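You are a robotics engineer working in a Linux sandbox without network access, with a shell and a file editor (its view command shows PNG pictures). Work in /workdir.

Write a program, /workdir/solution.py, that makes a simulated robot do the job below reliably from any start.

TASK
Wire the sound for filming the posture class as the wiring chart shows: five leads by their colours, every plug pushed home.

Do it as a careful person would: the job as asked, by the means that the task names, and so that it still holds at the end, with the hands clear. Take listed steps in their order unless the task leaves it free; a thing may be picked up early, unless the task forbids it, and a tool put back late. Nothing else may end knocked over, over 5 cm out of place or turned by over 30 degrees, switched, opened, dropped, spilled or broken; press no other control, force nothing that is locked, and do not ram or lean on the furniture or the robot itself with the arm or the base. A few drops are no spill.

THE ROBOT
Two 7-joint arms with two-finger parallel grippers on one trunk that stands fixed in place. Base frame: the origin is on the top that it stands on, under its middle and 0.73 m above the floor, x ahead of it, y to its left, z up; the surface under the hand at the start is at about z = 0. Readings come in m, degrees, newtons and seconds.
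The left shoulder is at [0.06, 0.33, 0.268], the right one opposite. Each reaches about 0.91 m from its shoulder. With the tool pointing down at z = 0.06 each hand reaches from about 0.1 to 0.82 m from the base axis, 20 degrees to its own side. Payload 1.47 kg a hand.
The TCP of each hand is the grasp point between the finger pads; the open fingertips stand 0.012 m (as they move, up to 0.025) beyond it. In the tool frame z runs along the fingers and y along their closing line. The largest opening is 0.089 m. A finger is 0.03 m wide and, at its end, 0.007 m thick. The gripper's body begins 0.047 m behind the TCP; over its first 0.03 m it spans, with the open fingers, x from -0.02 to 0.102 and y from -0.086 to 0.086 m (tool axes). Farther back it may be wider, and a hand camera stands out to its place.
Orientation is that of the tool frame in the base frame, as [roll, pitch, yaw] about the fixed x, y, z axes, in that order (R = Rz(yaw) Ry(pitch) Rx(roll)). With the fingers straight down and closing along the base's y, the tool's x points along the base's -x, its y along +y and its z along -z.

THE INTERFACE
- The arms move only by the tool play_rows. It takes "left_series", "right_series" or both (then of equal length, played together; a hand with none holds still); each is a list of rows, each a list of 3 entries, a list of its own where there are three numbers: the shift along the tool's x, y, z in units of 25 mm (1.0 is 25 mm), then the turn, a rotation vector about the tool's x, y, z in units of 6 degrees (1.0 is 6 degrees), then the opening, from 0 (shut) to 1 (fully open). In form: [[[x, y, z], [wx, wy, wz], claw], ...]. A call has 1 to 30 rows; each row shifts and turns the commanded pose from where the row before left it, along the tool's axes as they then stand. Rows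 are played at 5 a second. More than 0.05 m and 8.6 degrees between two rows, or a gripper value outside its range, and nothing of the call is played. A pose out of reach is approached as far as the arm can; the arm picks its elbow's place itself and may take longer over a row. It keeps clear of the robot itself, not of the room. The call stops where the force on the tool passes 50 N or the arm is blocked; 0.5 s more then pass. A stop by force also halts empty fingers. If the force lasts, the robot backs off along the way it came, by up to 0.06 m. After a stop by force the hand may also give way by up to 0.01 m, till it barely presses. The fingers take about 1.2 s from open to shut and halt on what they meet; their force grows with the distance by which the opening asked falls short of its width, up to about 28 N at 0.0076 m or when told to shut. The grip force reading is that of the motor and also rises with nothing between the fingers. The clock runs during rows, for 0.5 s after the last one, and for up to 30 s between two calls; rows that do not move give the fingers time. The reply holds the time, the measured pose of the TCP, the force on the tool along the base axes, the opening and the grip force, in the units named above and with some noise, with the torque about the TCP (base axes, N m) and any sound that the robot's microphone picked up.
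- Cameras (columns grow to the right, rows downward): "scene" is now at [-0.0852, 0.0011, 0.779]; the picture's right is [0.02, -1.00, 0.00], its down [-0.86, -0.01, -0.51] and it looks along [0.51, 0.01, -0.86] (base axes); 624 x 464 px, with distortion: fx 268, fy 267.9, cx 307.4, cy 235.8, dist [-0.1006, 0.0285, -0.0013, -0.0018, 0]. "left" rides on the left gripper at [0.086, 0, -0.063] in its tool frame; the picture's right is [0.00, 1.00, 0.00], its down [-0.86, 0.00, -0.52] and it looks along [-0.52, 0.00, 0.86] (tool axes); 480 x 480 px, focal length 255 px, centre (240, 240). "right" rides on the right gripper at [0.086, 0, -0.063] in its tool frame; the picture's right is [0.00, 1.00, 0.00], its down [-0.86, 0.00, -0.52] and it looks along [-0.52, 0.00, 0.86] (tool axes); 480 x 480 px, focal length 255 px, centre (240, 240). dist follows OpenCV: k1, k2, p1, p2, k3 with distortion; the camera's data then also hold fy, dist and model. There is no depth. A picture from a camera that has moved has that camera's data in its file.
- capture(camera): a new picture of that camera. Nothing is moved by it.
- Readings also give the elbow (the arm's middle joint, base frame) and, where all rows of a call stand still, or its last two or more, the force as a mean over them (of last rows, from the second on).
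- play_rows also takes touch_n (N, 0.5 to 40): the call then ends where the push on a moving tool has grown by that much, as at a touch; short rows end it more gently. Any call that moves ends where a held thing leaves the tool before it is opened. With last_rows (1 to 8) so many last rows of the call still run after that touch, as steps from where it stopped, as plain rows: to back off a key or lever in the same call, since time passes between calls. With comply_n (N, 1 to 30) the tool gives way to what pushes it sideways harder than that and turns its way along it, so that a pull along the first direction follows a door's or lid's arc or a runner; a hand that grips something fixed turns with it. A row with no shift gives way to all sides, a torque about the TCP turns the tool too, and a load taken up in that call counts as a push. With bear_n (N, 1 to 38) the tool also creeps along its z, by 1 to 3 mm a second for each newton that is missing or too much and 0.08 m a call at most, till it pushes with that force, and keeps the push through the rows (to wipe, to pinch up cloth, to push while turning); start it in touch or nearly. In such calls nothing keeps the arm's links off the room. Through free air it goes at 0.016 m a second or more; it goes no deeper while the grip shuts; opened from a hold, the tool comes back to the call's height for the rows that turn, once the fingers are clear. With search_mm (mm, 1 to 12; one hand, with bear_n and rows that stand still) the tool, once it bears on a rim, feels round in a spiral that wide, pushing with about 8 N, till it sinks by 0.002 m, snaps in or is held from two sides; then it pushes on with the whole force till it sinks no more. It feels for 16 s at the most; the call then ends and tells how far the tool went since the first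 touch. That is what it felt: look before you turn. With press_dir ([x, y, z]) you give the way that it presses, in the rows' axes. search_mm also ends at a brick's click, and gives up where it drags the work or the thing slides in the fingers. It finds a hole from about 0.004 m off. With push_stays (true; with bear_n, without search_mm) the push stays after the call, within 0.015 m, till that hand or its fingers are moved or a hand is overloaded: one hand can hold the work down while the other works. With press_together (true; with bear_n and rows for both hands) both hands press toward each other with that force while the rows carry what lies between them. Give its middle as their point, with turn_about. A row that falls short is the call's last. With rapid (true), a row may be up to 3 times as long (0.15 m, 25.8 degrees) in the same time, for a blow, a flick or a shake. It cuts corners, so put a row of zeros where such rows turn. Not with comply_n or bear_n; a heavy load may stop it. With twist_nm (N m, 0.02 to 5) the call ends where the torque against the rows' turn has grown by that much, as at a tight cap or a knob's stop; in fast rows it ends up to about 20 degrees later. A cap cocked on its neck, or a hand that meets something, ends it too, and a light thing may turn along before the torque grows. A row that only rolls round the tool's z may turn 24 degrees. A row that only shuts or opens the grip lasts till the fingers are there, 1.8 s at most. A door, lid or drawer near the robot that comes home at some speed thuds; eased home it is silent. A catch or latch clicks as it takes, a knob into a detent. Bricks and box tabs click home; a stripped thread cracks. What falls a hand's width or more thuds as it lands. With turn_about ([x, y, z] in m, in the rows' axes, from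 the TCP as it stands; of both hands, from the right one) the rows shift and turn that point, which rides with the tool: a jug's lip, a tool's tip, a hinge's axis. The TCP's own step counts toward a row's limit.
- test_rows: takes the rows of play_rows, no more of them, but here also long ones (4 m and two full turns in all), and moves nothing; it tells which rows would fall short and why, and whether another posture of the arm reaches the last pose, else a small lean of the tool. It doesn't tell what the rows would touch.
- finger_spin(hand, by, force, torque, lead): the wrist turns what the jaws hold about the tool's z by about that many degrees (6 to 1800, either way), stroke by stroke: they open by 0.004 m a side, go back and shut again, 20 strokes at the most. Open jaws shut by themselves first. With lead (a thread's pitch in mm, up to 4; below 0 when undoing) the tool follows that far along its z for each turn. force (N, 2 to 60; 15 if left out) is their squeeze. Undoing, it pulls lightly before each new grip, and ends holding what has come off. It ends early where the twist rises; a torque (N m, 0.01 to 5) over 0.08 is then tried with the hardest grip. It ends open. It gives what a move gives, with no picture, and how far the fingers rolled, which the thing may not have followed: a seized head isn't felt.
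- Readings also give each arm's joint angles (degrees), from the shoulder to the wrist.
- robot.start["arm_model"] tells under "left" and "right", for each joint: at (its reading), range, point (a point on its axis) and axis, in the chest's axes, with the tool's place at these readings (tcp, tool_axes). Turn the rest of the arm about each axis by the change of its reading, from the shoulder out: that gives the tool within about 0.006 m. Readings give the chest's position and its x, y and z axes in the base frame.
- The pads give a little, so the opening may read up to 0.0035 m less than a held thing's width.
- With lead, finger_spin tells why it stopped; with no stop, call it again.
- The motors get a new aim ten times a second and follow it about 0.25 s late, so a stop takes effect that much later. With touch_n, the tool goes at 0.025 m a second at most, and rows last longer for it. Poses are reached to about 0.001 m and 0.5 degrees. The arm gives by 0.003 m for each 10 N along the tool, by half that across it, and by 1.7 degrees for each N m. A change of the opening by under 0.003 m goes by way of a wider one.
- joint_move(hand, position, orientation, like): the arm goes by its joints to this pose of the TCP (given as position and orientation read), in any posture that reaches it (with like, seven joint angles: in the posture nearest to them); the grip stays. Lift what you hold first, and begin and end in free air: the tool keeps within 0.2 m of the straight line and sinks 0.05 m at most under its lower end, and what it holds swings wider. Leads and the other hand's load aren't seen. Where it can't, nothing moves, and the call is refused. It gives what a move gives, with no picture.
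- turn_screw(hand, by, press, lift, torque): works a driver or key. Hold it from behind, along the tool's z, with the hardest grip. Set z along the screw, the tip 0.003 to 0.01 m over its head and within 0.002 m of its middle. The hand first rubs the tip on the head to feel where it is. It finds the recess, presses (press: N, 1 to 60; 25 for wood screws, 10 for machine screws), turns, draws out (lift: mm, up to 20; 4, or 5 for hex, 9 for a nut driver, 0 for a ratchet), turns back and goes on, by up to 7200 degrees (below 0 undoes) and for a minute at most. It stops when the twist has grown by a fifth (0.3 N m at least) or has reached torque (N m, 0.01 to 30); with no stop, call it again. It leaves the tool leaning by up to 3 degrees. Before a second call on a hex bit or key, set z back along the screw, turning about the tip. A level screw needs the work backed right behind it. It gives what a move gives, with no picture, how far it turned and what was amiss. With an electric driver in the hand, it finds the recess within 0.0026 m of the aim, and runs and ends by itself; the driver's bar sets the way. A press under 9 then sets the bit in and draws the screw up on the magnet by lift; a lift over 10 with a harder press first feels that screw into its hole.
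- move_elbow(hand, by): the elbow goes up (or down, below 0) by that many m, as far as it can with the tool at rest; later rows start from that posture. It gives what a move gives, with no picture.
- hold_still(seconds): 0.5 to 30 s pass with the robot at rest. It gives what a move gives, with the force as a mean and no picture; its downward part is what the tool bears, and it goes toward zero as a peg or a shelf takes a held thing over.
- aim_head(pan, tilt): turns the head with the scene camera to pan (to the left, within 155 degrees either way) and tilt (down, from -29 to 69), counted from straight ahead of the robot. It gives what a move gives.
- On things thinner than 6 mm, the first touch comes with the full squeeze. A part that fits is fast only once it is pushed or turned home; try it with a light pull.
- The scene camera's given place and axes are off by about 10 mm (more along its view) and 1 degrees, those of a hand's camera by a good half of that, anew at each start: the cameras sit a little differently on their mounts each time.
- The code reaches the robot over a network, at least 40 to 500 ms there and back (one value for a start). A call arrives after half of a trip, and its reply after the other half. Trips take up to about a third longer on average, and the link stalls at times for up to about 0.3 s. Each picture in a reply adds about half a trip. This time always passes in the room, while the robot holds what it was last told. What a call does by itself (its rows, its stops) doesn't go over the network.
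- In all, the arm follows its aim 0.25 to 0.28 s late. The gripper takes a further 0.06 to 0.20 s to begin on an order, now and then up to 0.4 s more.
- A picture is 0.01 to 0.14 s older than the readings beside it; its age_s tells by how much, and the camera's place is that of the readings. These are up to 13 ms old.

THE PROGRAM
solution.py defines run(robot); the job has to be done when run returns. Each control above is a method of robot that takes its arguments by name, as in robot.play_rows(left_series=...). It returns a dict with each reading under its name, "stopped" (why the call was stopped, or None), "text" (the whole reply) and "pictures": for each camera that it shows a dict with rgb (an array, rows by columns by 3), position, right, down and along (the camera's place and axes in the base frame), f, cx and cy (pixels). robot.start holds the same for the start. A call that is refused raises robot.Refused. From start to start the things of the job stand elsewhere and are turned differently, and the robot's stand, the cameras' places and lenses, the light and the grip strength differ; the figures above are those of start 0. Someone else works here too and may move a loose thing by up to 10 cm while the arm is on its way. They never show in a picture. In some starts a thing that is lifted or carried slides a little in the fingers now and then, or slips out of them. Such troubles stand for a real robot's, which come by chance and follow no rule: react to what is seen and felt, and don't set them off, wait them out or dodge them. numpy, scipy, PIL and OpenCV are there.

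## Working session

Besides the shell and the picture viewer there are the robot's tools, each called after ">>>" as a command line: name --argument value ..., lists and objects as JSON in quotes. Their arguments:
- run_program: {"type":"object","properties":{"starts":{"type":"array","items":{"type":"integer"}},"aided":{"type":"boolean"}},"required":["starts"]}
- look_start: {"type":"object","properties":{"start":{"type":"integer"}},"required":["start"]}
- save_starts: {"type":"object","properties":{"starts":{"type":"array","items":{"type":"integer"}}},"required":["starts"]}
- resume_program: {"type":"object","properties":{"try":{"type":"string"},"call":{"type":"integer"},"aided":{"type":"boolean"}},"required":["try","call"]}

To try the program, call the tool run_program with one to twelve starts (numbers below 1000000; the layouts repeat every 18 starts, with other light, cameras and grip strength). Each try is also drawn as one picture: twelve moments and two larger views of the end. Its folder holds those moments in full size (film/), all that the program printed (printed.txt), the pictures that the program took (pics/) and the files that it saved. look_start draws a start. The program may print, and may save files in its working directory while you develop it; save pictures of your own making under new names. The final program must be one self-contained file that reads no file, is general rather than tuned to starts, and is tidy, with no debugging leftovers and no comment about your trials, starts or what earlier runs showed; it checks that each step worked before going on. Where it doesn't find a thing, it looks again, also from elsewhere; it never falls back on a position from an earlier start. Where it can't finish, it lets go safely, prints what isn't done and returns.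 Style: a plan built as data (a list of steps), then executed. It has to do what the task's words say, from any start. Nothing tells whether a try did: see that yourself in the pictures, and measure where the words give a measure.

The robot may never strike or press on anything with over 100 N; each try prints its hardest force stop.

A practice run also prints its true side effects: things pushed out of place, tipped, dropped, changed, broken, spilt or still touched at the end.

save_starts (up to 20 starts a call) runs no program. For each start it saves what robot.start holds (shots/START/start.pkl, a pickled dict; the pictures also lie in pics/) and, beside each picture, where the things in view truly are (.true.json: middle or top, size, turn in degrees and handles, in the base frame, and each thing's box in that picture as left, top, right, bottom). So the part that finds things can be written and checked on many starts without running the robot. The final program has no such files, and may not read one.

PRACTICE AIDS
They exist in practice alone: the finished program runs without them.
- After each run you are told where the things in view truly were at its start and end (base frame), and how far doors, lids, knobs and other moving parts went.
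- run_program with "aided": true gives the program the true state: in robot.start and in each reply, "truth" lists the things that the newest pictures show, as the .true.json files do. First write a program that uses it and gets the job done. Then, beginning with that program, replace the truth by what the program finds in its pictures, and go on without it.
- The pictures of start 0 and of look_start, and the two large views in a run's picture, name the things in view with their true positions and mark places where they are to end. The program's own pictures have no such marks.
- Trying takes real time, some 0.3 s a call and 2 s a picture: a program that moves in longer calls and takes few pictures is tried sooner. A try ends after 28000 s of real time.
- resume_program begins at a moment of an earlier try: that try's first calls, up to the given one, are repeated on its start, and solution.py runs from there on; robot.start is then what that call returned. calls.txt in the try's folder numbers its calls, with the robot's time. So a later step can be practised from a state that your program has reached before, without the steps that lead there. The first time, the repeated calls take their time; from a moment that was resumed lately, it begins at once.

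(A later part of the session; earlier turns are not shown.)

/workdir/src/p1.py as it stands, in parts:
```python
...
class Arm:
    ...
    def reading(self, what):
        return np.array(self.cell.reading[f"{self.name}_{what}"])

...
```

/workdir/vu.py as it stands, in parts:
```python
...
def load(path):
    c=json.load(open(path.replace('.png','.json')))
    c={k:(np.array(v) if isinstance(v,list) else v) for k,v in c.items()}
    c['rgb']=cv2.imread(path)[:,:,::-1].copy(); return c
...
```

```bash
cd /workdir && cat src/p1.py
```

```text
"""Wires the sound for the posture class: five leads, each plug pushed home in its socket.

Each plug is taken from the table with a leaning hand, turned upright, measured in the fingers by
the other hand's camera, and pushed into its socket until it snaps in and stands a light pull.
Lengths are in metres and angles in degrees; a pose is a pair (position, rotation matrix).
"""
from dataclasses import dataclass, field

import cv2
import numpy as np
from PIL import Image, ImageDraw, ImageFont
from scipy.optimize import least_squares
from scipy.spatial.transform import Rotation

UP = np.array([0.0, 0.0, 1.0])
HANDS = ("left", "right")
FULL_GAP = 0.089
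FINGER_END = 0.025
FINGER_HALF = 0.015
FINGER_THICK = 0.007
CAMERA_AT = np.array([0.086, 0.0, -0.063])
CAMERA_SLANT = 31.2


class Setback(Exception):
    """A step did not work out; the message says what was seen or felt."""


# ---------------------------------------------------------------- geometry

def norm(v):
    return np.linalg.norm(v, axis=-1)


def unit(v):
    return v / norm(v)[..., None]


def dot(a, b):
    return np.sum(a * b, axis=-1)


def apply(R, v):
    return (R @ np.asarray(v, float)[..., None])[..., 0]


def inverse(R):
    return np.swapaxes(R, -1, -2)


def wrap(degrees):
    return (degrees + 180) % 360 - 180


def heading(azimuth):
    a = np.radians(azimuth)
    return np.stack([np.cos(a), np.sin(a), 0 * a], axis=-1)


def azimuth_of(v):
    return np.degrees(np.arctan2(v[..., 1], v[..., 0]))


def axis_rotation(axis, radians):
    a = np.asarray(radians, float)[..., None, None]
    K = np.cross(np.eye(3), np.asarray(axis, float)[..., None, :])
    return np.eye(3) + np.sin(a) * K + (1 - np.cos(a)) * (K @ K)


def angle_about(axis, a, b):
    """The turn about the axis that brings a towards b, in radians."""
    return np.arctan2(dot(axis, np.cross(a, b)), dot(a, b) - dot(a, axis) * dot(b, axis))


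def angles_for_dot(axis, a, b, value):
    """Both turns of a about the axis after which its product with b has that value."""
    fixed = dot(a, axis) * dot(b, axis)
    c, s = dot(a, b) - fixed, dot(b, np.cross(axis, a))
    with np.errstate(invalid="ignore", divide="ignore"):
        spread = np.arccos((value - fixed) / np.hypot(c, s))
    return np.stack([np.arctan2(s, c) + spread, np.arctan2(s, c) - spread])


def leaning(azimuth, lean):
    """A hand with its camera on the azimuth's side, the fingers leaning that way from straight down."""
    d, a = heading(azimuth), np.radians(lean)
    x, z = d * np.cos(a) + UP * np.sin(a), d * np.sin(a) - UP * np.cos(a)
    return np.stack([x, np.cross(z, x), z], axis=1)


def shifted(pose, by):
    return pose[0] + by, pose[1]


def box_distance(points, boxes):
    """Distance of each point to the nearest upright box (x, y, azimuth, half length, half width, top)."""
    boxes = np.asarray(boxes, float)
    dx, dy = points[..., None, 0] - boxes[:, 0], points[..., None, 1] - boxes[:, 1]
    c, s = np.cos(np.radians(boxes[:, 2])), np.sin(np.radians(boxes[:, 2]))
    u = np.maximum(np.abs(dx * c + dy * s) - boxes[:, 3], 0)
    v = np.maximum(np.abs(dy * c - dx * s) - boxes[:, 4], 0)
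    w = np.maximum(points[..., None, 2] - boxes[:, 5], 0)
    return np.sqrt((u * u + v * v + w * w).min(axis=-1))


# ---------------------------------------------------------------- the arms

def hand_balls(gap):
    """Balls (x, y, z, radius) in the tool frame that cover the gripper, its camera and the wrist."""
    balls = [(0.094, 0, -0.082, 0.022), (0.058, 0, -0.11, 0.016), (-0.04, 0, -0.105, 0.028),
             (0, 0, -0.068, 0.023), (0, 0, -0.165, 0.047), (0, 0, -0.205, 0.055), (0, 0, -0.247, 0.06)]
    for side in (-1, 1):
        pad = side * gap / 2
        balls += [(x, pad + side * 0.0035, 0.0215, 0.004) for x in (-0.0115, 0, 0.0115)]
        balls += [(x, pad + side * 0.006, z, 0.008) for x in (-0.008, 0.008) for z in (0.008, -0.008)]
        balls += [(0, pad + side * 0.018, -0.026, 0.014), (0, pad + side * 0.038, -0.045, 0.012)]
        balls += [(0, side * 0.029, z, r) for z, r in ((-0.068, 0.024), (-0.095, 0.029), (-0.125, 0.034))]
    return np.array(balls, float)


class Linkage:
    """Forward and inverse kinematics of one arm, from the model that the robot gives."""

    LINK_RADII = np.array([0.065, 0.065, 0.065, 0.08, 0.065, 0.06, 0.055, 0.05, 0.055])

    def __init__(self, model, chest):
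        self.at = np.array(model["at"])
        self.low, self.high = np.array(model["range"]).T
        self.points = np.array(model["point"]) + chest
        self.axes = unit(np.array(model["axis"]))
        self.tcp = np.array(model["tcp"]) + chest
        self.tool = np.array(model["tool_axes"]).T
        self.shoulder = self.points[0]

    def frames(self, q):
        turns = np.radians(q - self.at)
        R, p, frames = np.eye(3), np.zeros(3), []
        for j, (axis, point) in enumerate(zip(self.axes, self.points)):
            step = axis_rotation(axis, turns[..., j])
            p, R = p + apply(R, point - apply(step, point)), R @ step
            frames.append((p, R))
        return frames

    def pose(self, q):
        p, R = self.frames(q)[6]
        return p + apply(R, self.tcp), R @ self.tool

    def balls(self, q, gap):
        """Centres and radii of balls over the links (first) and the hand, for postures q."""
        frames = self.frames(q)
        upper, elbow, wrist = (frames[j][0] + apply(frames[j][1], self.points[j]) for j in (2, 3, 4))
        forearm = apply(frames[4][1], self.axes[4])
        forearm = forearm * np.sign(dot(forearm, elbow - wrist))[..., None]
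        links = [self.shoulder + (upper - self.shoulder) * part for part in (0.35, 0.7, 1.0)] + [elbow]
        links += [wrist + forearm * back for back in (0.3, 0.22, 0.15, 0.075, 0.0)]
        hand = hand_balls(gap)
        p, R = frames[6]
        on_hand = p[..., None, :] + (self.tcp + hand[:, :3] @ self.tool.T) @ inverse(R)
        return np.concatenate([np.stack(links, axis=-2), on_hand], axis=-2), np.r_[self.LINK_RADII, hand[:, 3]]

    def postures(self, pose):
        """The postures that reach the pose, solved in closed form for each angle of the last joint."""
        a, elbow, wrist = self.axes, self.points[3], self.points[4]
        t7 = np.radians(np.arange(self.low[6], self.high[6], 3.0) - self.at[6])
        whole = pose[1] @ self.tool.T
        G = whole @ axis_rotation(a[6], -t7)
        reach = pose[0] + whole @ (self.points[6] - self.tcp) + apply(G, wrist - self.points[6]) - self.shoulder
        fore, upper = wrist - elbow, self.shoulder - elbow
        t4 = angles_for_dot(a[3], fore, upper, (fore @ fore + upper @ upper - dot(reach, reach)) / 2)
        R4 = axis_rotation(a[3], t4)
        aim = axis_rotation(unit(unit(apply(R4, fore) - upper) + unit(reach)), np.pi)
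        swivel = angles_for_dot(unit(reach), apply(aim @ R4, a[4]), apply(G, a[5]), 0.0)
        R3 = axis_rotation(unit(reach), swivel) @ aim
        rest = inverse(R3 @ R4) @ G
        t5 = angle_about(a[4], a[5], apply(rest, a[5]))
        t6 = -angle_about(a[5], a[4], apply(inverse(rest), a[4]))
        t2 = angles_for_dot(a[1], a[2], a[0], dot(apply(R3, a[2]), a[0]))
        R2 = axis_rotation(a[1], t2)
        t1 = angle_about(a[0], apply(R2, a[2]), apply(R3, a[2]))
        t3 = angle_about(a[2], a[1], apply(inverse(axis_rotation(a[0], t1) @ R2) @ R3, a[1]))
        q = np.degrees(np.stack(np.broadcast_arrays(t1, t2, t3, t4, t5, t6, t7), axis=-1)).reshape(-1, 7)
        middle = (self.low + self.high) / 2
        q = wrap(q + self.at - middle) + middle
        usable = np.all((q > self.low + 6) & (q < self.high - 6), axis=1)
        return q[usable & (q[:, 5] > 10) & (np.abs(q[:, [0, 2, 4]]).max(axis=1) < 140)]

    def strain(self, q):
        """How awkward a posture is: twisted, or near the end of a joint."""
        margin = np.minimum(q - self.low, self.high - q)
        twist = (q[..., 2] / 60) ** 2 + (q[..., 4] / 80) ** 2 + (q[..., 1] / 90) ** 2
        return twist + 6 * np.exp(-margin / 12).sum(axis=-1) + 6 * np.exp(-np.abs(q[..., 5]) / 15)


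class Arm:
    """One arm with its gripper and camera; long moves are planned by joints, short ones are straight."""

    TRUNK = [(-0.02, 0, 0, 0.03, 0.03, 0.9), (0.0, 0, 0, 0.09, 0.03, 0.13), (0.02, 0, 0, 0.05, 0.05, 0.07)]

    def __init__(self, cell, name):
        start = cell.robot.start
        self.cell, self.name, self.side = cell, name, 1 if name == "left" else -1
        self.linkage = Linkage(start["arm_model"][name], UP * start["chest position"][2])
        self.opening = min(self.gap, FULL_GAP)
        self.mount = np.zeros(6)

    def reading(self, what):
        return np.array(self.cell.reading[f"{self.name}_{what}"])

    @property
    def pose(self):
        return self.reading("position"), Rotation.from_euler("xyz", self.reading("orientation"), degrees=True).as_matrix()

    @property
    def joints(self):
        return self.reading("joint angles")

    @property
    def gap(self):
        return float(self.reading("finger_gap"))

    @property
    def other(self):
        return self.cell.arms[HANDS[self.side > 0]]

    def clearance(self, q, gap=None, other_at=None):
        """For postures q: the room left to the things on the table, and to the robot itself."""
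        centres, radii = self.linkage.balls(q, self.gap if gap is None else gap)
        links = len(Linkage.LINK_RADII)
        spare = np.where(np.arange(len(radii)) < links, 0.03, 0.0)
        things = box_distance(centres, self.cell.obstacles()) - radii - spare
        big = radii > 0.02
        things[..., big] = np.minimum(things, centres[..., 2] - radii - spare)[..., big]
        x, y, z = self.linkage.shoulder
        robot = box_distance(centres, self.TRUNK + [(x, -y, 0, 0.065, 0.065, z + 0.06)]) - radii
        own = box_distance(centres[..., links - 2:, :], [(x, y, 0, 0, 0, z)]) - radii[links - 2:] - 0.06
        theirs, their_radii = self.other.linkage.balls(self.other.joints if other_at is None else other_at, self.other.gap)
        mine, coarse = radii > 0.0075, their_radii > 0.0075
        apart = norm(centres[..., mine, None, :] - theirs[coarse]) - radii[mine, None] - their_radii[coarse] - 0.015
        return things.min(axis=-1), np.minimum.reduce([robot.min(axis=-1), own.min(axis=-1), apart.min(axis=(-1, -2))])

    def options(self, pose, margin=0.02, **setting):
        """The clear postures at a pose, with their costs."""
        q = self.linkage.postures(pose)
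        if not len(q):
            return q, np.zeros(0)
        things, robot = self.clearance(q, **setting)
        clear = (things > margin) & (robot > 0.005)
        return q[clear], (self.linkage.strain(q) + 3 * np.exp(-np.maximum(robot, 0) / 0.025))[clear]

    def cost(self, pose, margin=0.02, **setting):
        return self.options(pose, margin, **setting)[1].min(initial=np.inf)

    def line_is_clear(self, a, b, margin):
        q = a + (b - a) * np.linspace(0, 1, int(np.abs(b - a).max() / 3) + 3)[:, None]
        things, robot = self.clearance(q)
        return (things.min() > min(margin, things[0] - 0.002, things[-1] - 0.002)
                and robot.min() > min(0.005, robot[0] - 0.002))

    def swing(self, q):
        """Goes to a posture in a straight line of the joints, in stretches short enough to stay on it."""
        first = self.joints
        count = int(np.abs(q - first).max() / 60) + 1
        for i in range(1, count + 1):
            like = first + (q - first) * i / count
            p, R = self.linkage.pose(like)
            self.cell.call("joint_move", hand=self.name, position=p.tolist(), like=like.tolist(),
                           orientation=Rotation.from_matrix(R).as_euler("xyz", degrees=True).tolist())
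            if self.cell.reading["stopped"]:
                raise Setback(f"the {self.name} arm was stopped on its way: {self.cell.reading['stopped']}")

    def go(self, pose, margin=0.02):
        """Takes the hand to a pose through free air, by a detour if the direct way is not clear."""
        q, costs = self.options(pose, margin)
        now = self.joints
        ranked = q[np.argsort(costs + norm(q - now) / 150)]
        goals = ranked[:30:4]
        for goal in goals:
            if self.line_is_clear(now, goal, 0.02):
                return self.swing(goal)
        chance = np.random.default_rng(0)
        for spread in (12, 25, 45):
            for goal in goals[:3]:
                vias = now + (goal - now) * chance.uniform(0.1, 0.9, (80, 1)) + chance.normal(0, spread, (80, 7))
                vias = np.clip(vias, self.linkage.low + 10, self.linkage.high - 10)
                things, robot = self.clearance(vias)
                vias = vias[(things > 0.04) & (robot > 0.02) & (vias[:, 5] > 15)]
                for via in vias[np.argsort(norm(vias - now) + norm(vias - goal))][:20]:
                    if self.line_is_clear(now, via, 0.02) and self.line_is_clear(via, goal, 0.02):
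                        self.swing(via)
                        return self.swing(goal)
        raise Setback(f"the {self.name} arm has no clear way to {np.round(pose[0], 2)}")

    def route(self, poses, first=None, margin=0.01, **setting):
        """The cheapest smooth chain of postures through the poses, and its cost."""
        last = (self.joints if first is None else first)[None]
        total, stages = np.zeros(1), []
        for pose in poses:
            q, costs = self.options(pose, margin, **setting)
            if not len(q):
                return None, np.inf
            step = q[:, None] - last
            sums = total + np.where(np.abs(step).max(axis=-1) < 60, dot(step, step) / 40 ** 2, np.inf)
            stages.append((q, sums.argmin(axis=1)))
            last, total = q, sums.min(axis=1) + costs / 2
        i, chain = total.argmin(), []
        for q, before in reversed(stages):
            chain.insert(0, q[i])
            i = before[i]
        return (chain, total.min()) if np.isfinite(total.min()) else (None, np.inf)

    def play(self, rows, **limits):
        """Plays rows of (shift, turn) in the tool's axes; tells whether something stopped them."""
        series = [[(np.asarray(shift) / 0.025).tolist(), (np.asarray(turn) / 6).tolist(), self.opening / FULL_GAP]
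                  for shift, turn in rows]
        return bool(self.cell.call("play_rows", **{f"{self.name}_series": series}, **limits)["stopped"])

    def slide(self, pose, step=0.02, **limits):
        """Moves straight to a pose nearby; tells whether something stopped the hand."""
        p, R = self.pose
        turn = Rotation.from_matrix(R.T @ pose[1]).as_rotvec(degrees=True)
        count = int(np.clip(np.ceil(max(norm(pose[0] - p) / step, norm(turn) / 5)), 1, 30))
        along = [R @ Rotation.from_rotvec(turn * i / count, degrees=True).as_matrix() for i in range(count)]
        return self.play([(Ri.T @ (pose[0] - p) / count, turn / count) for Ri in along], **limits)

    def set_gap(self, gap):
        self.opening = gap
        self.play([(np.zeros(3), np.zeros(3))])

    def look(self):
        return View(self.cell.call("capture", camera=self.name)["pictures"][self.name], self)

    def rise(self, height):
        p, R = self.pose
        if p[2] < height - 0.005:
            self.slide((p + UP * (height - p[2]), R))

    def park(self):
        """Takes the arm up and out to its own side, away from the other's work."""
        place = np.array([0.24, 0.6 * self.side, 0.33])
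        if norm(self.pose[0] - place) > 0.02:
            self.go((place, leaning(90 * self.side if self.side * self.pose[1][1, 0] > -0.3 else 0, 0)))


def camera_pose(place, azimuth, tilt):
    """The hand's pose with its camera at that place, looking towards the azimuth, tilted from straight down."""
    R = leaning(azimuth + 180, CAMERA_SLANT - tilt)
    return np.asarray(place, float) - R @ CAMERA_AT, R
```

```bash
cd /workdir && cat src/p2.py src/t_survey.py; cat vu.py mt.py
```

```text
# ---------------------------------------------------------------- pictures

class View:
    """A hand camera's picture; its pose includes the arm's present estimate of the camera's mounting error."""

    def __init__(self, picture, arm):
        self.arm, self.rgb = arm, np.asarray(picture["rgb"])
        self.given_place = np.array(picture["position"], float)
        self.given_axes = np.stack([picture["right"], picture["down"], picture["along"]], axis=1).astype(float)
        self.focal, self.middle = picture["f"], np.array([picture["cx"], picture["cy"]])
        self.hand_pose, self.gap = arm.pose, arm.gap

    def mounted(self, mount=None):
        mount = self.arm.mount if mount is None else mount
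        return self.given_place + self.given_axes @ mount[:3], self.given_axes @ Rotation.from_rotvec(mount[3:]).as_matrix()

    @property
    def place(self):
        return self.mounted()[0]

    def project(self, points, mount=None):
        """Column and row of points, counted from the middle of the first pixel."""
        place, axes = self.mounted(mount)
        local = (points - place) @ axes
        return self.focal * local[..., :2] / np.maximum(local[..., 2:], 1e-3) + self.middle - 0.5

    def ray(self, pixel):
        return unit(self.mounted()[1] @ np.r_[(pixel + 0.5 - self.middle) / self.focal, 1.0])

    def at_height(self, pixel, z):
        ray = self.ray(pixel)
        return self.place + ray * (z - self.place[2]) / ray[2]

    def sees(self, points, border=5):
        pixels = self.project(points)
        return np.all((pixels > border) & (pixels < np.array(self.rgb.shape[1::-1]) - 1 - border), axis=-1)

    def sample(self, image, points, outside=0.0):
        pixels = self.project(points).astype(np.float32)
        return cv2.remap(image, pixels[..., 0], pixels[..., 1], cv2.INTER_LINEAR,
                         borderMode=cv2.BORDER_CONSTANT, borderValue=outside)

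    @property
    def grey(self):
        return self.rgb.astype(np.float32).mean(axis=2)


def level_grid(centre, half_length, half_width, step, azimuth=0.0):
    """Points of a level sheet as seen from above: rows run against the azimuth, columns to its right."""
    ahead = step * np.arange(round(half_length / step), -round(half_length / step) - 1, -1)
    left = step * np.arange(round(half_width / step), -round(half_width / step) - 1, -1)
    return centre + ahead[:, None, None] * heading(azimuth) + left[None, :, None] * heading(azimuth + 90)


def correlation(image, pattern, least_contrast):
    """Normalised correlation with a pattern of odd size, centred on each pixel; low where the image is flat."""
    pattern = (pattern - pattern.mean()) / pattern.std() / pattern.size
    size = pattern.shape[::-1]
    variance = cv2.blur(image * image, size) - cv2.blur(image, size) ** 2
    return cv2.filter2D(image, -1, pattern.astype(np.float32)) / np.sqrt(np.maximum(variance, least_contrast ** 2))


def peaks(score, least, apart):
    """Local maxima as (row, column, value), to a fraction of a pixel, best first."""
    tops = (score == cv2.dilate(score, np.ones((apart, apart), np.uint8))) & (score > least)
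    found = []
    for i, j in np.argwhere(tops[1:-1, 1:-1]) + 1:
        offsets = [(a - c) / (2 * min(a - 2 * b + c, -1e-9)) for a, b, c in (score[i - 1:i + 2, j], score[i, j - 1:j + 2])]
        found.append((i + offsets[0], j + offsets[1], float(score[i, j])))
    return sorted(found, key=lambda peak: -peak[2])


def grid_point(grid, row, column):
    return grid[0, 0] + (grid[1, 0] - grid[0, 0]) * row + (grid[0, 1] - grid[0, 0]) * column


# ---------------------------------------------------------------- sockets

RING_RADIUS = 0.0083
HOLE_RADII = (0.0022, 0.0036)


def find_rings(view, centre, half_length, half_width, scales=(1.0,), least=0.84):
    """Pixels of the white socket rings that show about a level area, best first."""
    step = 0.0006
    grid = level_grid(centre, half_length + 0.014, half_width + 0.014, step)
    image = view.sample(view.grey, grid)
    score = np.zeros_like(image)
    for scale in scales:
        half = round(1.35 * RING_RADIUS * scale / step)
        r = np.hypot(*np.mgrid[-half:half + 1, -half:half + 1]) * step / scale
        for hole in HOLE_RADII:
            ring = np.clip((RING_RADIUS - r) / 0.0016 + 0.5, 0, 1) * np.clip((r - hole) / 0.0016 + 0.5, 0, 1)
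            score = np.maximum(score, correlation(image, ring, 12))
    spots = [grid_point(grid, row, column) for row, column, _ in peaks(score, least, 21)]
    return [view.project(spot) for spot in spots if view.sees(spot, 14)]


def nearest_point(places, rays):
    across = np.eye(3) - rays[:, :, None] * rays[:, None, :]
    return np.linalg.solve(across.sum(axis=0) + 1e-9 * np.eye(3), apply(across, places).sum(axis=0))


def group_sightings(sightings, tolerance, least_views):
    """Sorts (view, pixel) sightings into groups whose rays meet in one point on top of a device."""
    places = np.array([view.place for view, _ in sightings])
    rays = np.array([view.ray(pixel) for view, pixel in sightings])
    heights = np.arange(0.02, 0.1, tolerance / 3)
    trials = (places[:, None] + rays[:, None] * ((heights - places[:, 2:]) / rays[:, 2:])[..., None]).reshape(-1, 3)
    misses = norm(np.cross(trials[:, None] - places, rays))
    groups = []
    while True:
        best = np.maximum(1 - (misses / tolerance) ** 2, 0).sum(axis=1).argmax()
        members = {}
        for i in np.argsort(-misses[best]):
            if misses[best, i] < tolerance:
                members[sightings[i][0]] = i
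        chosen = list(members.values())
        if len(chosen) < least_views:
            return groups
        misses[:, chosen] = np.inf
        if norm(np.cross(rays[chosen][:, None], rays[chosen])).max() > 0.2:
            groups.append((nearest_point(places[chosen], rays[chosen]), [sightings[i] for i in chosen]))


def calibrate(arms, groups):
    """Fits both cameras' mounting errors and the rings' places to the sightings; gives the typical miss in pixels."""
    by_view = {}
    for k, (_, sightings) in enumerate(groups):
        for view, pixel in sightings:
            by_view.setdefault(view, []).append((k, *pixel))
    by_view = {view: np.array(rows) for view, rows in by_view.items()}

    def misses(x):
        mounts, points = dict(zip(arms, x[:12].reshape(2, 6))), x[12:].reshape(-1, 3)
        errors = [view.project(points[rows[:, 0].astype(int)], mounts[view.arm]) - rows[:, 1:] for view, rows in by_view.items()]
        return np.r_[np.concatenate(errors).ravel() / 0.25, x[:12] / np.tile([0.008] * 3 + [0.015] * 3, 2)]

    guess = np.concatenate([arm.mount for arm in arms] + [point for point, _ in groups])
    fit = least_squares(misses, guess, loss="soft_l1", x_scale=0.001, max_nfev=60)
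    for arm, mount in zip(arms, fit.x[:12].reshape(2, 6)):
        arm.mount = mount
    return np.median(np.abs(fit.fun[:-12])) * 0.25


class Cell:
    def __init__(self, robot):
        self.robot, self.reading = robot, robot.start
        self.arms = {name: Arm(self, name) for name in HANDS}
        self.truth={}
    def call(self, control, **arguments):
        try:
            reply = getattr(self.robot, control)(**arguments)
        except self.robot.Refused as refusal:
            raise Setback(f"{control} was refused: {refusal}") from None
        self.reading = {**self.reading, **reply}
        for t in reply.get('truth',[]):
            if 'plug' not in t['name'] and 'lead' not in t['name']: self.truth[t['name']]=t
        return reply
    def obstacles(self):
        return [(0.48,0,0,0.12,0.6,0.13),(0.48,0.3,0,0.1,0.15,0.19),(0.8,0,0,0.25,1,0.36),(0.4,-0.8,0,0.25,0.42,0.06),(0.9,0,0,0.27,1,1.5)]

def run(robot):
    import pickle,time
    cell=Cell(robot); views=[]; out=[]
    for arm in cell.arms.values(): arm.rise(0.28)
    for arm in cell.arms.values():
        s=arm.side
        arm.other.park()
        for place,az,tilt in [((0.36,s*0.26,0.31),-s*20,15),((0.40,s*0.05,0.31),-s*60,12),((0.38,-s*0.12,0.31),-s*130,15),((0.36,-s*0.30,0.31),-s*30,15),((0.26,-s*0.25,0.2),-s*30,40),((0.24,-s*0.06,0.19),-s*15,50)]:
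            t=time.process_time()
            try: arm.go(camera_pose(place,az,tilt))
            except Setback as e: print(e); continue
            r=cell.call('capture',camera=arm.name); out.append({k:v for k,v in r.items()})
            print(arm.name,place,arm.joints,r['time'],round(time.process_time()-t,2))
    pickle.dump((robot.start,out,cell.truth),open('survey.pkl','wb'))
import numpy as np, cv2, json, pickle
def load(path):
    c=json.load(open(path.replace('.png','.json')))
    c={k:(np.array(v) if isinstance(v,list) else v) for k,v in c.items()}
    c['rgb']=cv2.imread(path)[:,:,::-1].copy(); return c
def proj(c,P):
    d=np.asarray(P,float)-c['position']; z=d@c['along']
    x=d@c['right']/z; y=d@c['down']/z
    if 'dist' in c:
        k1,k2,p1,p2,k3=c['dist']; r=x*x+y*y; f=1+k1*r+k2*r*r
        x,y=x*f+2*p1*x*y+p2*(r+2*x*x), y*f+p1*(r+2*y*y)+2*p2*x*y
    return np.stack([c['f']*x+c['cx'],c.get('fy',c['f'])*y+c['cy']],-1)
def ray(c,uv):
    d=c['along']+c['right']*(uv[0]-c['cx'])/c['f']+c['down']*(uv[1]-c['cy'])/c['f']; return d/np.linalg.norm(d)
def ortho(c,x0,x1,y0,y1,z,res):
    X,Y=np.meshgrid(np.arange(x1,x0,-res),np.arange(y1,y0,-res),indexing='ij')
    uv=proj(c,np.stack([X,Y,np.full_like(X,z)],-1)).astype(np.float32)
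    return cv2.remap(c['rgb'],uv[...,0]-.5,uv[...,1]-.5,cv2.INTER_CUBIC)
def tile(ims,n):
    h=max(i.shape[0] for i in ims); w=max(i.shape[1] for i in ims)
    ims=[cv2.copyMakeBorder(i,0,h-i.shape[0],0,w-i.shape[1],cv2.BORDER_CONSTANT) for i in ims]
    while len(ims)%n: ims.append(np.zeros_like(ims[0]))
    return np.vstack([np.hstack(ims[i:i+n]) for i in range(0,len(ims),n)])
def save(name,im): cv2.imwrite('/workdir/v/'+name+'.png',im[:,:,::-1])
import sys,glob,cv2
from vu import *
d=sorted(glob.glob('/workdir/runs/%03d_*'%int(sys.argv[1])))[0]
n=int(sys.argv[2]) if len(sys.argv)>2 else 4
fs=[f for f in sorted(glob.glob(d+'/pics/*.png')) if '/000_' not in f]
if len(sys.argv)>3: fs=eval('fs['+sys.argv[3]+']')
ims=[]
for f in fs:
    im=cv2.imread(f)[:,:,::-1]
    if im.shape[1]>480: im=im[:,72:552]
    im=im.copy(); cv2.putText(im,f.split('/')[-1][:-4],(3,14),0,0.5,(255,0,255),1); ims.append(im)
save('a',tile(ims,n)); print(len(fs))
```

View /workdir/start0/pics/000_scene.png

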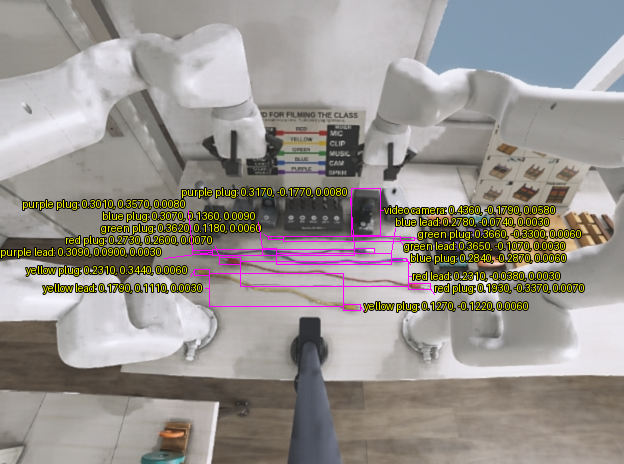

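```bash
cd /workdir && cat lib0.py; python3 -c "
import json
t=json.load(open('shots/0/pics/000_scene.true.json')) if __import__('os').path.exists('shots/0/pics/000_scene.true.json') else None
import glob; print(glob.glob('shots/0/*')+glob.glob('shots/0/pics/*'))
for x in (t if isinstance(t,list) else t.get('things',[])): print(json.dumps(x)[:260])
" | head -60
```

```text
import numpy as np, pickle
from scipy.spatial.transform import Rotation as Rot
def rot(v): return Rot.from_rotvec(v).as_matrix()
def logr(R): return Rot.from_matrix(R).as_rotvec()
def Rz(d): return rot([0,0,np.radians(d)])
def Ry(d): return rot([0,np.radians(d),0])
def Rx(d): return rot([np.radians(d),0,0])
DOWN=np.diag([-1.,1,-1])
class Bot:
    def __init__(s,robot):
        s.r=robot; s.last=robot.start; s.claw={h:min(1,robot.start[h+'_finger_gap']/0.089) for h in('left','right')}
        s.log=[]
    def pose(s,h):
        return np.array(s.last[h+'_position']), Rot.from_euler('xyz',s.last[h+'_orientation'],degrees=True).as_matrix()
    def rows(s,p0,R0,p1,R1,claw,step=0.04,turn=8,n=None):
        w=logr(R0.T@R1)
        n=n or max(1,int(np.ceil(max(np.linalg.norm(p1-p0)/step,np.degrees(np.linalg.norm(w))/turn))))
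        out=[];R=R0
        for i in range(n):
            out.append([list(R.T@(p1-p0)/n/0.025),list(np.degrees(w)/n/6),claw]); R=R@rot(w/n)
        return out
    def play(s,**k):
        s.last=s.r.play_rows(**k); return s.last
    def move(s,h,p,R=None,claw=None,step=0.04,turn=8,**k):
        p0,R0=s.pose(h)
        if R is None:R=R0
        if claw is not None:s.claw[h]=claw
        rows=s.rows(p0,R0,np.array(p,float),R,s.claw[h],step,turn)
        for i in range(0,len(rows),30):
            r=s.play(**{h+'_series':rows[i:i+30]},**k)
            if r['stopped']: break
        return r
    def grip(s,h,claw):
        s.claw[h]=claw
        return s.play(**{h+'_series':[[[0,0,0],[0,0,0],claw]]})
    def cap(s,c):
        r=s.r.capture(camera=c); s.lastcap=r; return r['pictures'][c]
UP=np.array([0,0,1.])
def hdir(az): return np.array([np.cos(np.radians(az)),np.sin(np.radians(az)),0])
def lean(az,a):
    "camera side toward az, fingers leaning toward az by a"
    d=hdir(az);a=np.radians(a)
    z=-UP*np.cos(a)+d*np.sin(a);x=d*np.cos(a)+UP*np.sin(a)
    return np.stack([x,np.cross(z,x),z],1)
CAM=np.array([0.086,0,-0.063])
def true_plugs(things,col):
    lead=[t for t in things if t['name']==col+' lead'][0]
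    out=[]
    for t in things:
        if t['name']==col+' plug':
            c=np.array(t['centre']); d=hdir(t['yaw']+90)
            e=min(lead['corners'],key=lambda q:np.linalg.norm(q-c))
            if d@(c-e)<0:d=-d
            L=t['size'][2]
            out.append((c+d*(0.038-L/2),d,t['size'][0]/2,L-0.038))
    return sorted(out,key=lambda p:-p[0][1])
def brief(r,h): return f"t={r['time']} p={r[h+'_position']} o={r[h+'_orientation']} F={r[h+'_force']} gap={r[h+'_finger_gap']} gf={r[h+'_gripper_force']} q={r[h+'_joint angles']} stop={r['stopped']} "+' | '.join(l for l in r['text'].split('\n') if not l.startswith(('left_','right_','chest','head','time')))
['shots/0/start.pkl', 'shots/0/pics', 'shots/0/pics/000_scene.png', 'shots/0/pics/000_left.json', 'shots/0/pics/000_left.png', 'shots/0/pics/000_scene.json', 'shots/0/pics/000_scene.true.json', 'shots/0/pics/000_right.true.json', 'shots/0/pics/000_right.png', 'shots/0/pics/000_left.true.json', 'shots/0/pics/000_right.json']
{"name": "red lead", "centre": [0.231, -0.038, 0.003], "corners": [[0.197, -0.305, 0.007], [0.197, -0.305, 0.007], [0.267, 0.229, 0.007], [0.267, 0.229, 0.007]], "top_z": 0.007, "box": [240, 261, 408, 286]}
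{"name": "red plug", "centre": [0.273, 0.26, 0.007], "size": [0.015, 0.015, 0.068], "yaw": -11.0, "tilt": 90, "foot_top_z": [-0.001, 0.016], "box": [219, 257, 240, 264]}
{"name": "red plug", "centre": [0.193, -0.337, 0.007], "size": [0.015, 0.015, 0.068], "yaw": 171.0, "tilt": 90, "foot_top_z": [-0.001, 0.016], "box": [408, 283, 430, 289]}
{"name": "yellow lead", "centre": [0.179, 0.111, 0.003], "corners": [[0.132, -0.099, 0.006], [0.132, -0.099, 0.006], [0.226, 0.321, 0.006], [0.226, 0.321, 0.006]], "top_z": 0.006, "box": [209, 273, 343, 306]}
{"name": "yellow plug", "centre": [0.231, 0.344, 0.006], "size": [0.012, 0.012, 0.052], "yaw": 3.0, "tilt": 90, "foot_top_z": [0.0, 0.012], "box": [194, 269, 209, 275]}
{"name": "yellow plug", "centre": [0.127, -0.122, 0.006], "size": [0.012, 0.012, 0.052], "yaw": -5.0, "tilt": 90, "foot_top_z": [0.0, 0.012], "box": [343, 304, 360, 310]}
{"name": "green lead", "centre": [0.365, -0.107, 0.003], "corners": [[0.362, 0.094, 0.006], [0.366, -0.306, 0.006], [0.366, -0.306, 0.006], [0.362, 0.094, 0.006]], "top_z": 0.006, "box": [283, 236, 400, 241]}
{"name": "green plug", "centre": [0.362, 0.118, 0.006], "size": [0.012, 0.012, 0.052], "yaw": 4.0, "tilt": 90, "foot_top_z": [0.0, 0.012], "box": [268, 236, 283, 239]}
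{"name": "green plug", "centre": [0.366, -0.33, 0.006], "size": [0.012, 0.012, 0.052], "yaw": 176.0, "tilt": 90, "foot_top_z": [0.0, 0.012], "box": [400, 237, 414, 240]}
{"name": "blue lead", "centre": [0.278, -0.074, 0.003], "corners": [[0.283, -0.263, 0.006], [0.283, -0.263, 0.006], [0.3, 0.113, 0.007], [0.3, 0.113, 0.007]], "top_z": 0.007, "box": [276, 253, 391, 264]}
{"name": "blue plug", "centre": [0.307, 0.136, 0.009], "size": [0.012, 0.012, 0.052], "yaw": 4.0, "tilt": 93, "foot_top_z": [0.0, 0.017], "box": [262, 248, 276, 255]}
{"name": "blue plug", "centre": [0.284, -0.287, 0.006], "size": [0.012, 0.012, 0.052], "yaw": -179.0, "tilt": 90, "foot_top_z": [-0.001, 0.013], "box": [391, 258, 406, 261]}
{"name": "purple lead", "centre": [0.309, 0.09, 0.003], "corners": [[0.302, 0.325, 0.007], [0.316, -0.145, 0.007], [0.316, -0.145, 0.007], [0.302, 0.325, 0.007]], "top_z": 0.007, "box": [212, 249, 354, 255]}
{"name": "purple plug", "centre": [0.301, 0.357, 0.008], "size": [0.015, 0.015, 0.068], "yaw": 179.0, "tilt": 90, "foot_top_z": [0.0, 0.015], "box": [192, 250, 212, 254]}
{"name": "purple plug", "centre": [0.317, -0.177, 0.008], "size": [0.015, 0.015, 0.068], "yaw": 166.0, "tilt": 90, "foot_top_z": [0.0, 0.015], "box": [354, 248, 374, 253]}
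{"name": "video camera", "centre": [0.436, -0.179, 0.058], "size": [0.084, 0.11, 0.115], "yaw": -93.0, "tilt": 0, "foot_top_z": [0.0, 0.115], "box": [351, 188, 380, 235]}
```

```bash
cd /workdir && python3 - <<'E'
s=open('src/t_survey.py').read()
s=s.replace("((0.36,s*0.26,0.31),-s*20,15)","((0.35,s*0.27,0.335),-s*20,15)").replace("((0.36,-s*0.30,0.31),-s*30,15)","((0.36,-s*0.30,0.335),-s*30,15)")
s=s.replace("r['time'],","cell.reading['time'],").replace("out.append({k:v for k,v in r.items()})","out.append((arm.name,dict(cell.reading)))")
open('src/t_survey.py','w').write(s)
E
cat src/p1.py src/p2.py src/t_survey.py > solution.py
```

```text
(no output)
```

>>> run_program --starts '[0,6]' --aided true

```text
start 0: the program ran to its end; ended at 34 s after 24 calls; force stops 0; side effects: none; picture: runs/007_start0/film.png
truly, at the start (base frame, m): red lead middle [0.231, -0.038, 0.003]; red plug middle [0.273, 0.26, 0.007], turned -11.0 degrees; red plug middle [0.193, -0.337, 0.007], turned 171.0 degrees; yellow lead middle [0.179, 0.111, 0.003]; yellow plug middle [0.231, 0.344, 0.006], turned 3.0 degrees; yellow plug middle [0.127, -0.122, 0.006], turned -5.0 degrees; green lead middle [0.365, -0.107, 0.003]; green plug middle [0.362, 0.118, 0.006], turned 4.0 degrees; green plug middle [0.366, -0.33, 0.006], turned 176.0 degrees; blue lead middle [0.278, -0.074, 0.003]; blue plug middle [0.307, 0.136, 0.009], turned 4.0 degrees; blue plug middle [0.284, -0.287, 0.006], turned -179.0 degrees; purple lead middle [0.309, 0.09, 0.003]; purple plug middle [0.301, 0.357, 0.008], turned 179.0 degrees; purple plug middle [0.317, -0.177, 0.008], turned 166.0 degrees; video camera middle [0.436, -0.179, 0.058], turned -93.0 degrees
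truly, at the end (base frame, m): red lead middle [0.231, -0.038, 0.003]; red plug middle [0.273, 0.26, 0.007], turned -11.0 degrees; red plug middle [0.193, -0.337, 0.007], turned 171.0 degrees; yellow lead middle [0.179, 0.111, 0.003]; yellow plug middle [0.127, -0.122, 0.006], turned -5.0 degrees; green lead middle [0.365, -0.107, 0.003]; green plug middle [0.362, 0.118, 0.006], turned 4.0 degrees; green plug middle [0.366, -0.33, 0.006], turned 176.0 degrees; blue lead middle [0.278, -0.074, 0.003]; blue plug middle [0.307, 0.136, 0.009], turned 4.0 degrees; blue plug middle [0.284, -0.287, 0.006], turned -179.0 degrees; purple lead middle [0.309, 0.09, 0.003]; purple plug middle [0.301, 0.357, 0.008], turned 179.0 degrees; purple plug middle [0.317, -0.177, 0.008], turned 166.0 degrees; sound mixer middle [0.446, -0.01, 0.03], turned -90.0 degrees; wiring chart middle [0.633, 0.035, 0.133], turned -89.0 degrees
left (0.35, 0.27, 0.335) [ 109.4  -53.   -69.1  116.9  -39.4  102.6 -146.1] 8.7 0.03
left (0.4, 0.05, 0.31) [ 75.3  25.7 -38.9  88.5   8.2  89.2 155.4] 19.3 0.04
left (0.38, -0.12, 0.31) [ 70.5  26.1  -4.9  82.6 -13.   79.  119.1] 20.9 0.02
the left arm has no clear way to [ 0.42 -0.33  0.25]
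the left arm has no clear way to [ 0.34 -0.3   0.15]
the left arm has no clear way to [ 0.34 -0.09  0.16]
right (0.35, -0.27, 0.335) [-69.1 -32.6  69.5 119.   22.7  90.  149.7] 30.4 0.03
right (0.4, -0.05, 0.31) [ 39.3  21.4   6.3  88.6  -7.2  89.  166.9] 34.1 0.03
the right arm has no clear way to [0.34 0.17 0.23]
the right arm has no clear way to [0.42 0.33 0.25]
the right arm has no clear way to [0.34 0.3  0.15]
the right arm has no clear way to [0.34 0.09 0.16]

start 6: the program ran to its end; ended at 37 s after 24 calls; force stops 0; side effects: none; picture: runs/007_start6/film.png
truly, at the start (base frame, m): red lead middle [0.238, -0.01, 0.003]; red plug middle [0.237, 0.292, 0.007], turned 1.0 degrees; red plug middle [0.237, -0.312, 0.007], turned 179.0 degrees; yellow lead middle [0.14, -0.069, 0.003]; yellow plug middle [0.109, 0.168, 0.006], turned 23.0 degrees; yellow plug middle [0.171, -0.306, 0.006], turned 15.0 degrees; green lead middle [0.3, -0.099, 0.004]; green plug middle [0.3, 0.125, 0.006], turned -8.0 degrees; green plug middle [0.31, -0.322, 0.006], turned 179.0 degrees; blue lead middle [0.203, -0.08, 0.003]; blue plug middle [0.204, 0.134, 0.006], turned 178.0 degrees; blue plug middle [0.204, -0.294, 0.006], turned 3.0 degrees; purple lead middle [0.327, 0.048, 0.004]; purple plug middle [0.385, 0.308, 0.008], turned -61.0 degrees; purple plug middle [0.274, -0.213, 0.008], turned 0.0 degrees; music player middle [0.399, 0.107, 0.054], turned -103.0 degrees
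truly, at the end (base frame, m): red lead middle [0.238, -0.01, 0.003]; red plug middle [0.237, 0.292, 0.007], turned 1.0 degrees; red plug middle [0.237, -0.312, 0.007], turned 179.0 degrees; yellow lead middle [0.14, -0.069, 0.003]; yellow plug middle [0.109, 0.168, 0.006], turned 23.0 degrees; yellow plug middle [0.171, -0.306, 0.006], turned 15.0 degrees; green lead middle [0.3, -0.099, 0.004]; green plug middle [0.3, 0.125, 0.006], turned -8.0 degrees; green plug middle [0.31, -0.322, 0.006], turned 179.0 degrees; blue lead middle [0.203, -0.08, 0.003]; blue plug middle [0.204, 0.134, 0.006], turned 178.0 degrees; blue plug middle [0.204, -0.294, 0.006], turned 3.0 degrees; purple lead middle [0.327, 0.048, 0.004]; purple plug middle [0.385, 0.308, 0.008], turned -61.0 degrees; purple plug middle [0.274, -0.213, 0.008], turned 0.0 degrees; wiring chart middle [0.574, -0.02, 0.133], turned -90.0 degrees
left (0.35, 0.27, 0.335) [ 109.5  -52.9  -69.3  116.7  -39.1  102.7 -146.2] 9.1 0.03
left (0.4, 0.05, 0.31) [ 75.3  25.6 -38.9  88.5   8.1  89.2 155.5] 20.4 0.04
left (0.38, -0.12, 0.31) [ 70.4  26.3  -4.8  82.2 -12.6  79.4 119. ] 22.4 0.02
the left arm has no clear way to [ 0.42 -0.33  0.25]
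the left arm has no clear way to [ 0.34 -0.3   0.15]
the left arm has no clear way to [ 0.34 -0.09  0.16]
right (0.35, -0.27, 0.335) [-68.9 -33.   69.3 119.1  23.   89.9 149.5] 32.4 0.03
right (0.4, -0.05, 0.31) [ 38.7  21.5   7.1  88.3  -7.3  89.2 166.8] 36.4 0.03
the right arm has no clear way to [0.34 0.17 0.23]
the right arm has no clear way to [0.42 0.33 0.25]
the right arm has no clear way to [0.34 0.3  0.15]
the right arm has no clear way to [0.34 0.09 0.16]
```

```bash
cd /workdir && python3 mt.py 7 3 && python3 -c "
import pickle,numpy as np
s,o,t=pickle.load(open('runs/007_start0/survey.pkl','rb'))
print(s['arm_model']['left']['range'],s['arm_model']['right']['range'])
for k,v in t.items(): print(v)
s,o,t=pickle.load(open('runs/007_start6/survey.pkl','rb'))
for k,v in t.items(): print(v)
" | cut -c1-330
```

```text
5
[[-175.0, 175.0], [-116.0, 118.0], [-175.0, 175.0], [-3.0, 181.0], [-175.0, 175.0], [-95.0, 178.0], [-175.0, 175.0]] [[-175.0, 175.0], [-116.0, 118.0], [-175.0, 175.0], [-3.0, 181.0], [-175.0, 175.0], [-95.0, 178.0], [-175.0, 175.0]]
{'name': 'video camera', 'centre': [0.436, -0.179, 0.058], 'size': [0.084, 0.11, 0.115], 'yaw': -93.0, 'tilt': 0, 'foot_top_z': [0.0, 0.115]}
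{'name': 'monitor speaker', 'centre': [0.491, -0.293, 0.041], 'size': [0.072, 0.1, 0.082], 'yaw': -81.0, 'tilt': 0, 'foot_top_z': [0.0, 0.082]}
{'name': 'ribbed roller', 'centre': [0.378, -0.454, 0.026], 'size': [0.032, 0.032, 0.118], 'yaw': -180.0, 'tilt': 90, 'foot_top_z': [0.008, 0.045]}
{'name': 'barrel roller', 'centre': [0.27, -0.585, 0.026], 'size': [0.03, 0.03, 0.118], 'yaw': -180.0, 'tilt': 90, 'foot_top_z': [0.009, 0.044]}
{'name': 'desk microphone', 'centre': [0.415, 0.34, 0.093], 'size': [0.07, 0.11, 0.185], 'yaw': -92.0, 'tilt': 0, 'foot_top_z': [0.0, 0.185]}
{'name': 'sound mixer', 'centre': [0.446, -0.01, 0.03], 'size': [0.2, 0.11, 0.06], 'yaw': -90.0, 'tilt': 0, 'foot_top_z': [0.0, 0.06]}
{'name': 'music player', 'centre': [0.399, 0.107, 0.054], 'size': [0.062, 0.1, 0.109], 'yaw': -103.0, 'tilt': 0, 'foot_top_z': [0.0, 0.109]}
{'name': 'barrel roller', 'centre': [0.382, -0.504, 0.026], 'size': [0.03, 0.03, 0.118], 'yaw': -180.0, 'tilt': 90, 'foot_top_z': [0.009, 0.044]}
{'name': 'clip microphone receiver', 'centre': [0.392, 0.202, 0.058], 'size': [0.07, 0.1, 0.113], 'yaw': -90.0, 'tilt': 1, 'foot_top_z': [0.0, 0.116]}
{'name': 'wiring chart', 'centre': [0.574, -0.02, 0.133], 'size': [0.42, 0.193, 0.265], 'yaw': -90.0, 'tilt': 0, 'foot_top_z': [0.0, 0.265]}
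{'name': 'video camera', 'centre': [0.396, -0.235, 0.058], 'size': [0.084, 0.11, 0.115], 'yaw': -90.0, 'tilt': 0, 'foot_top_z': [0.0, 0.115]}
```

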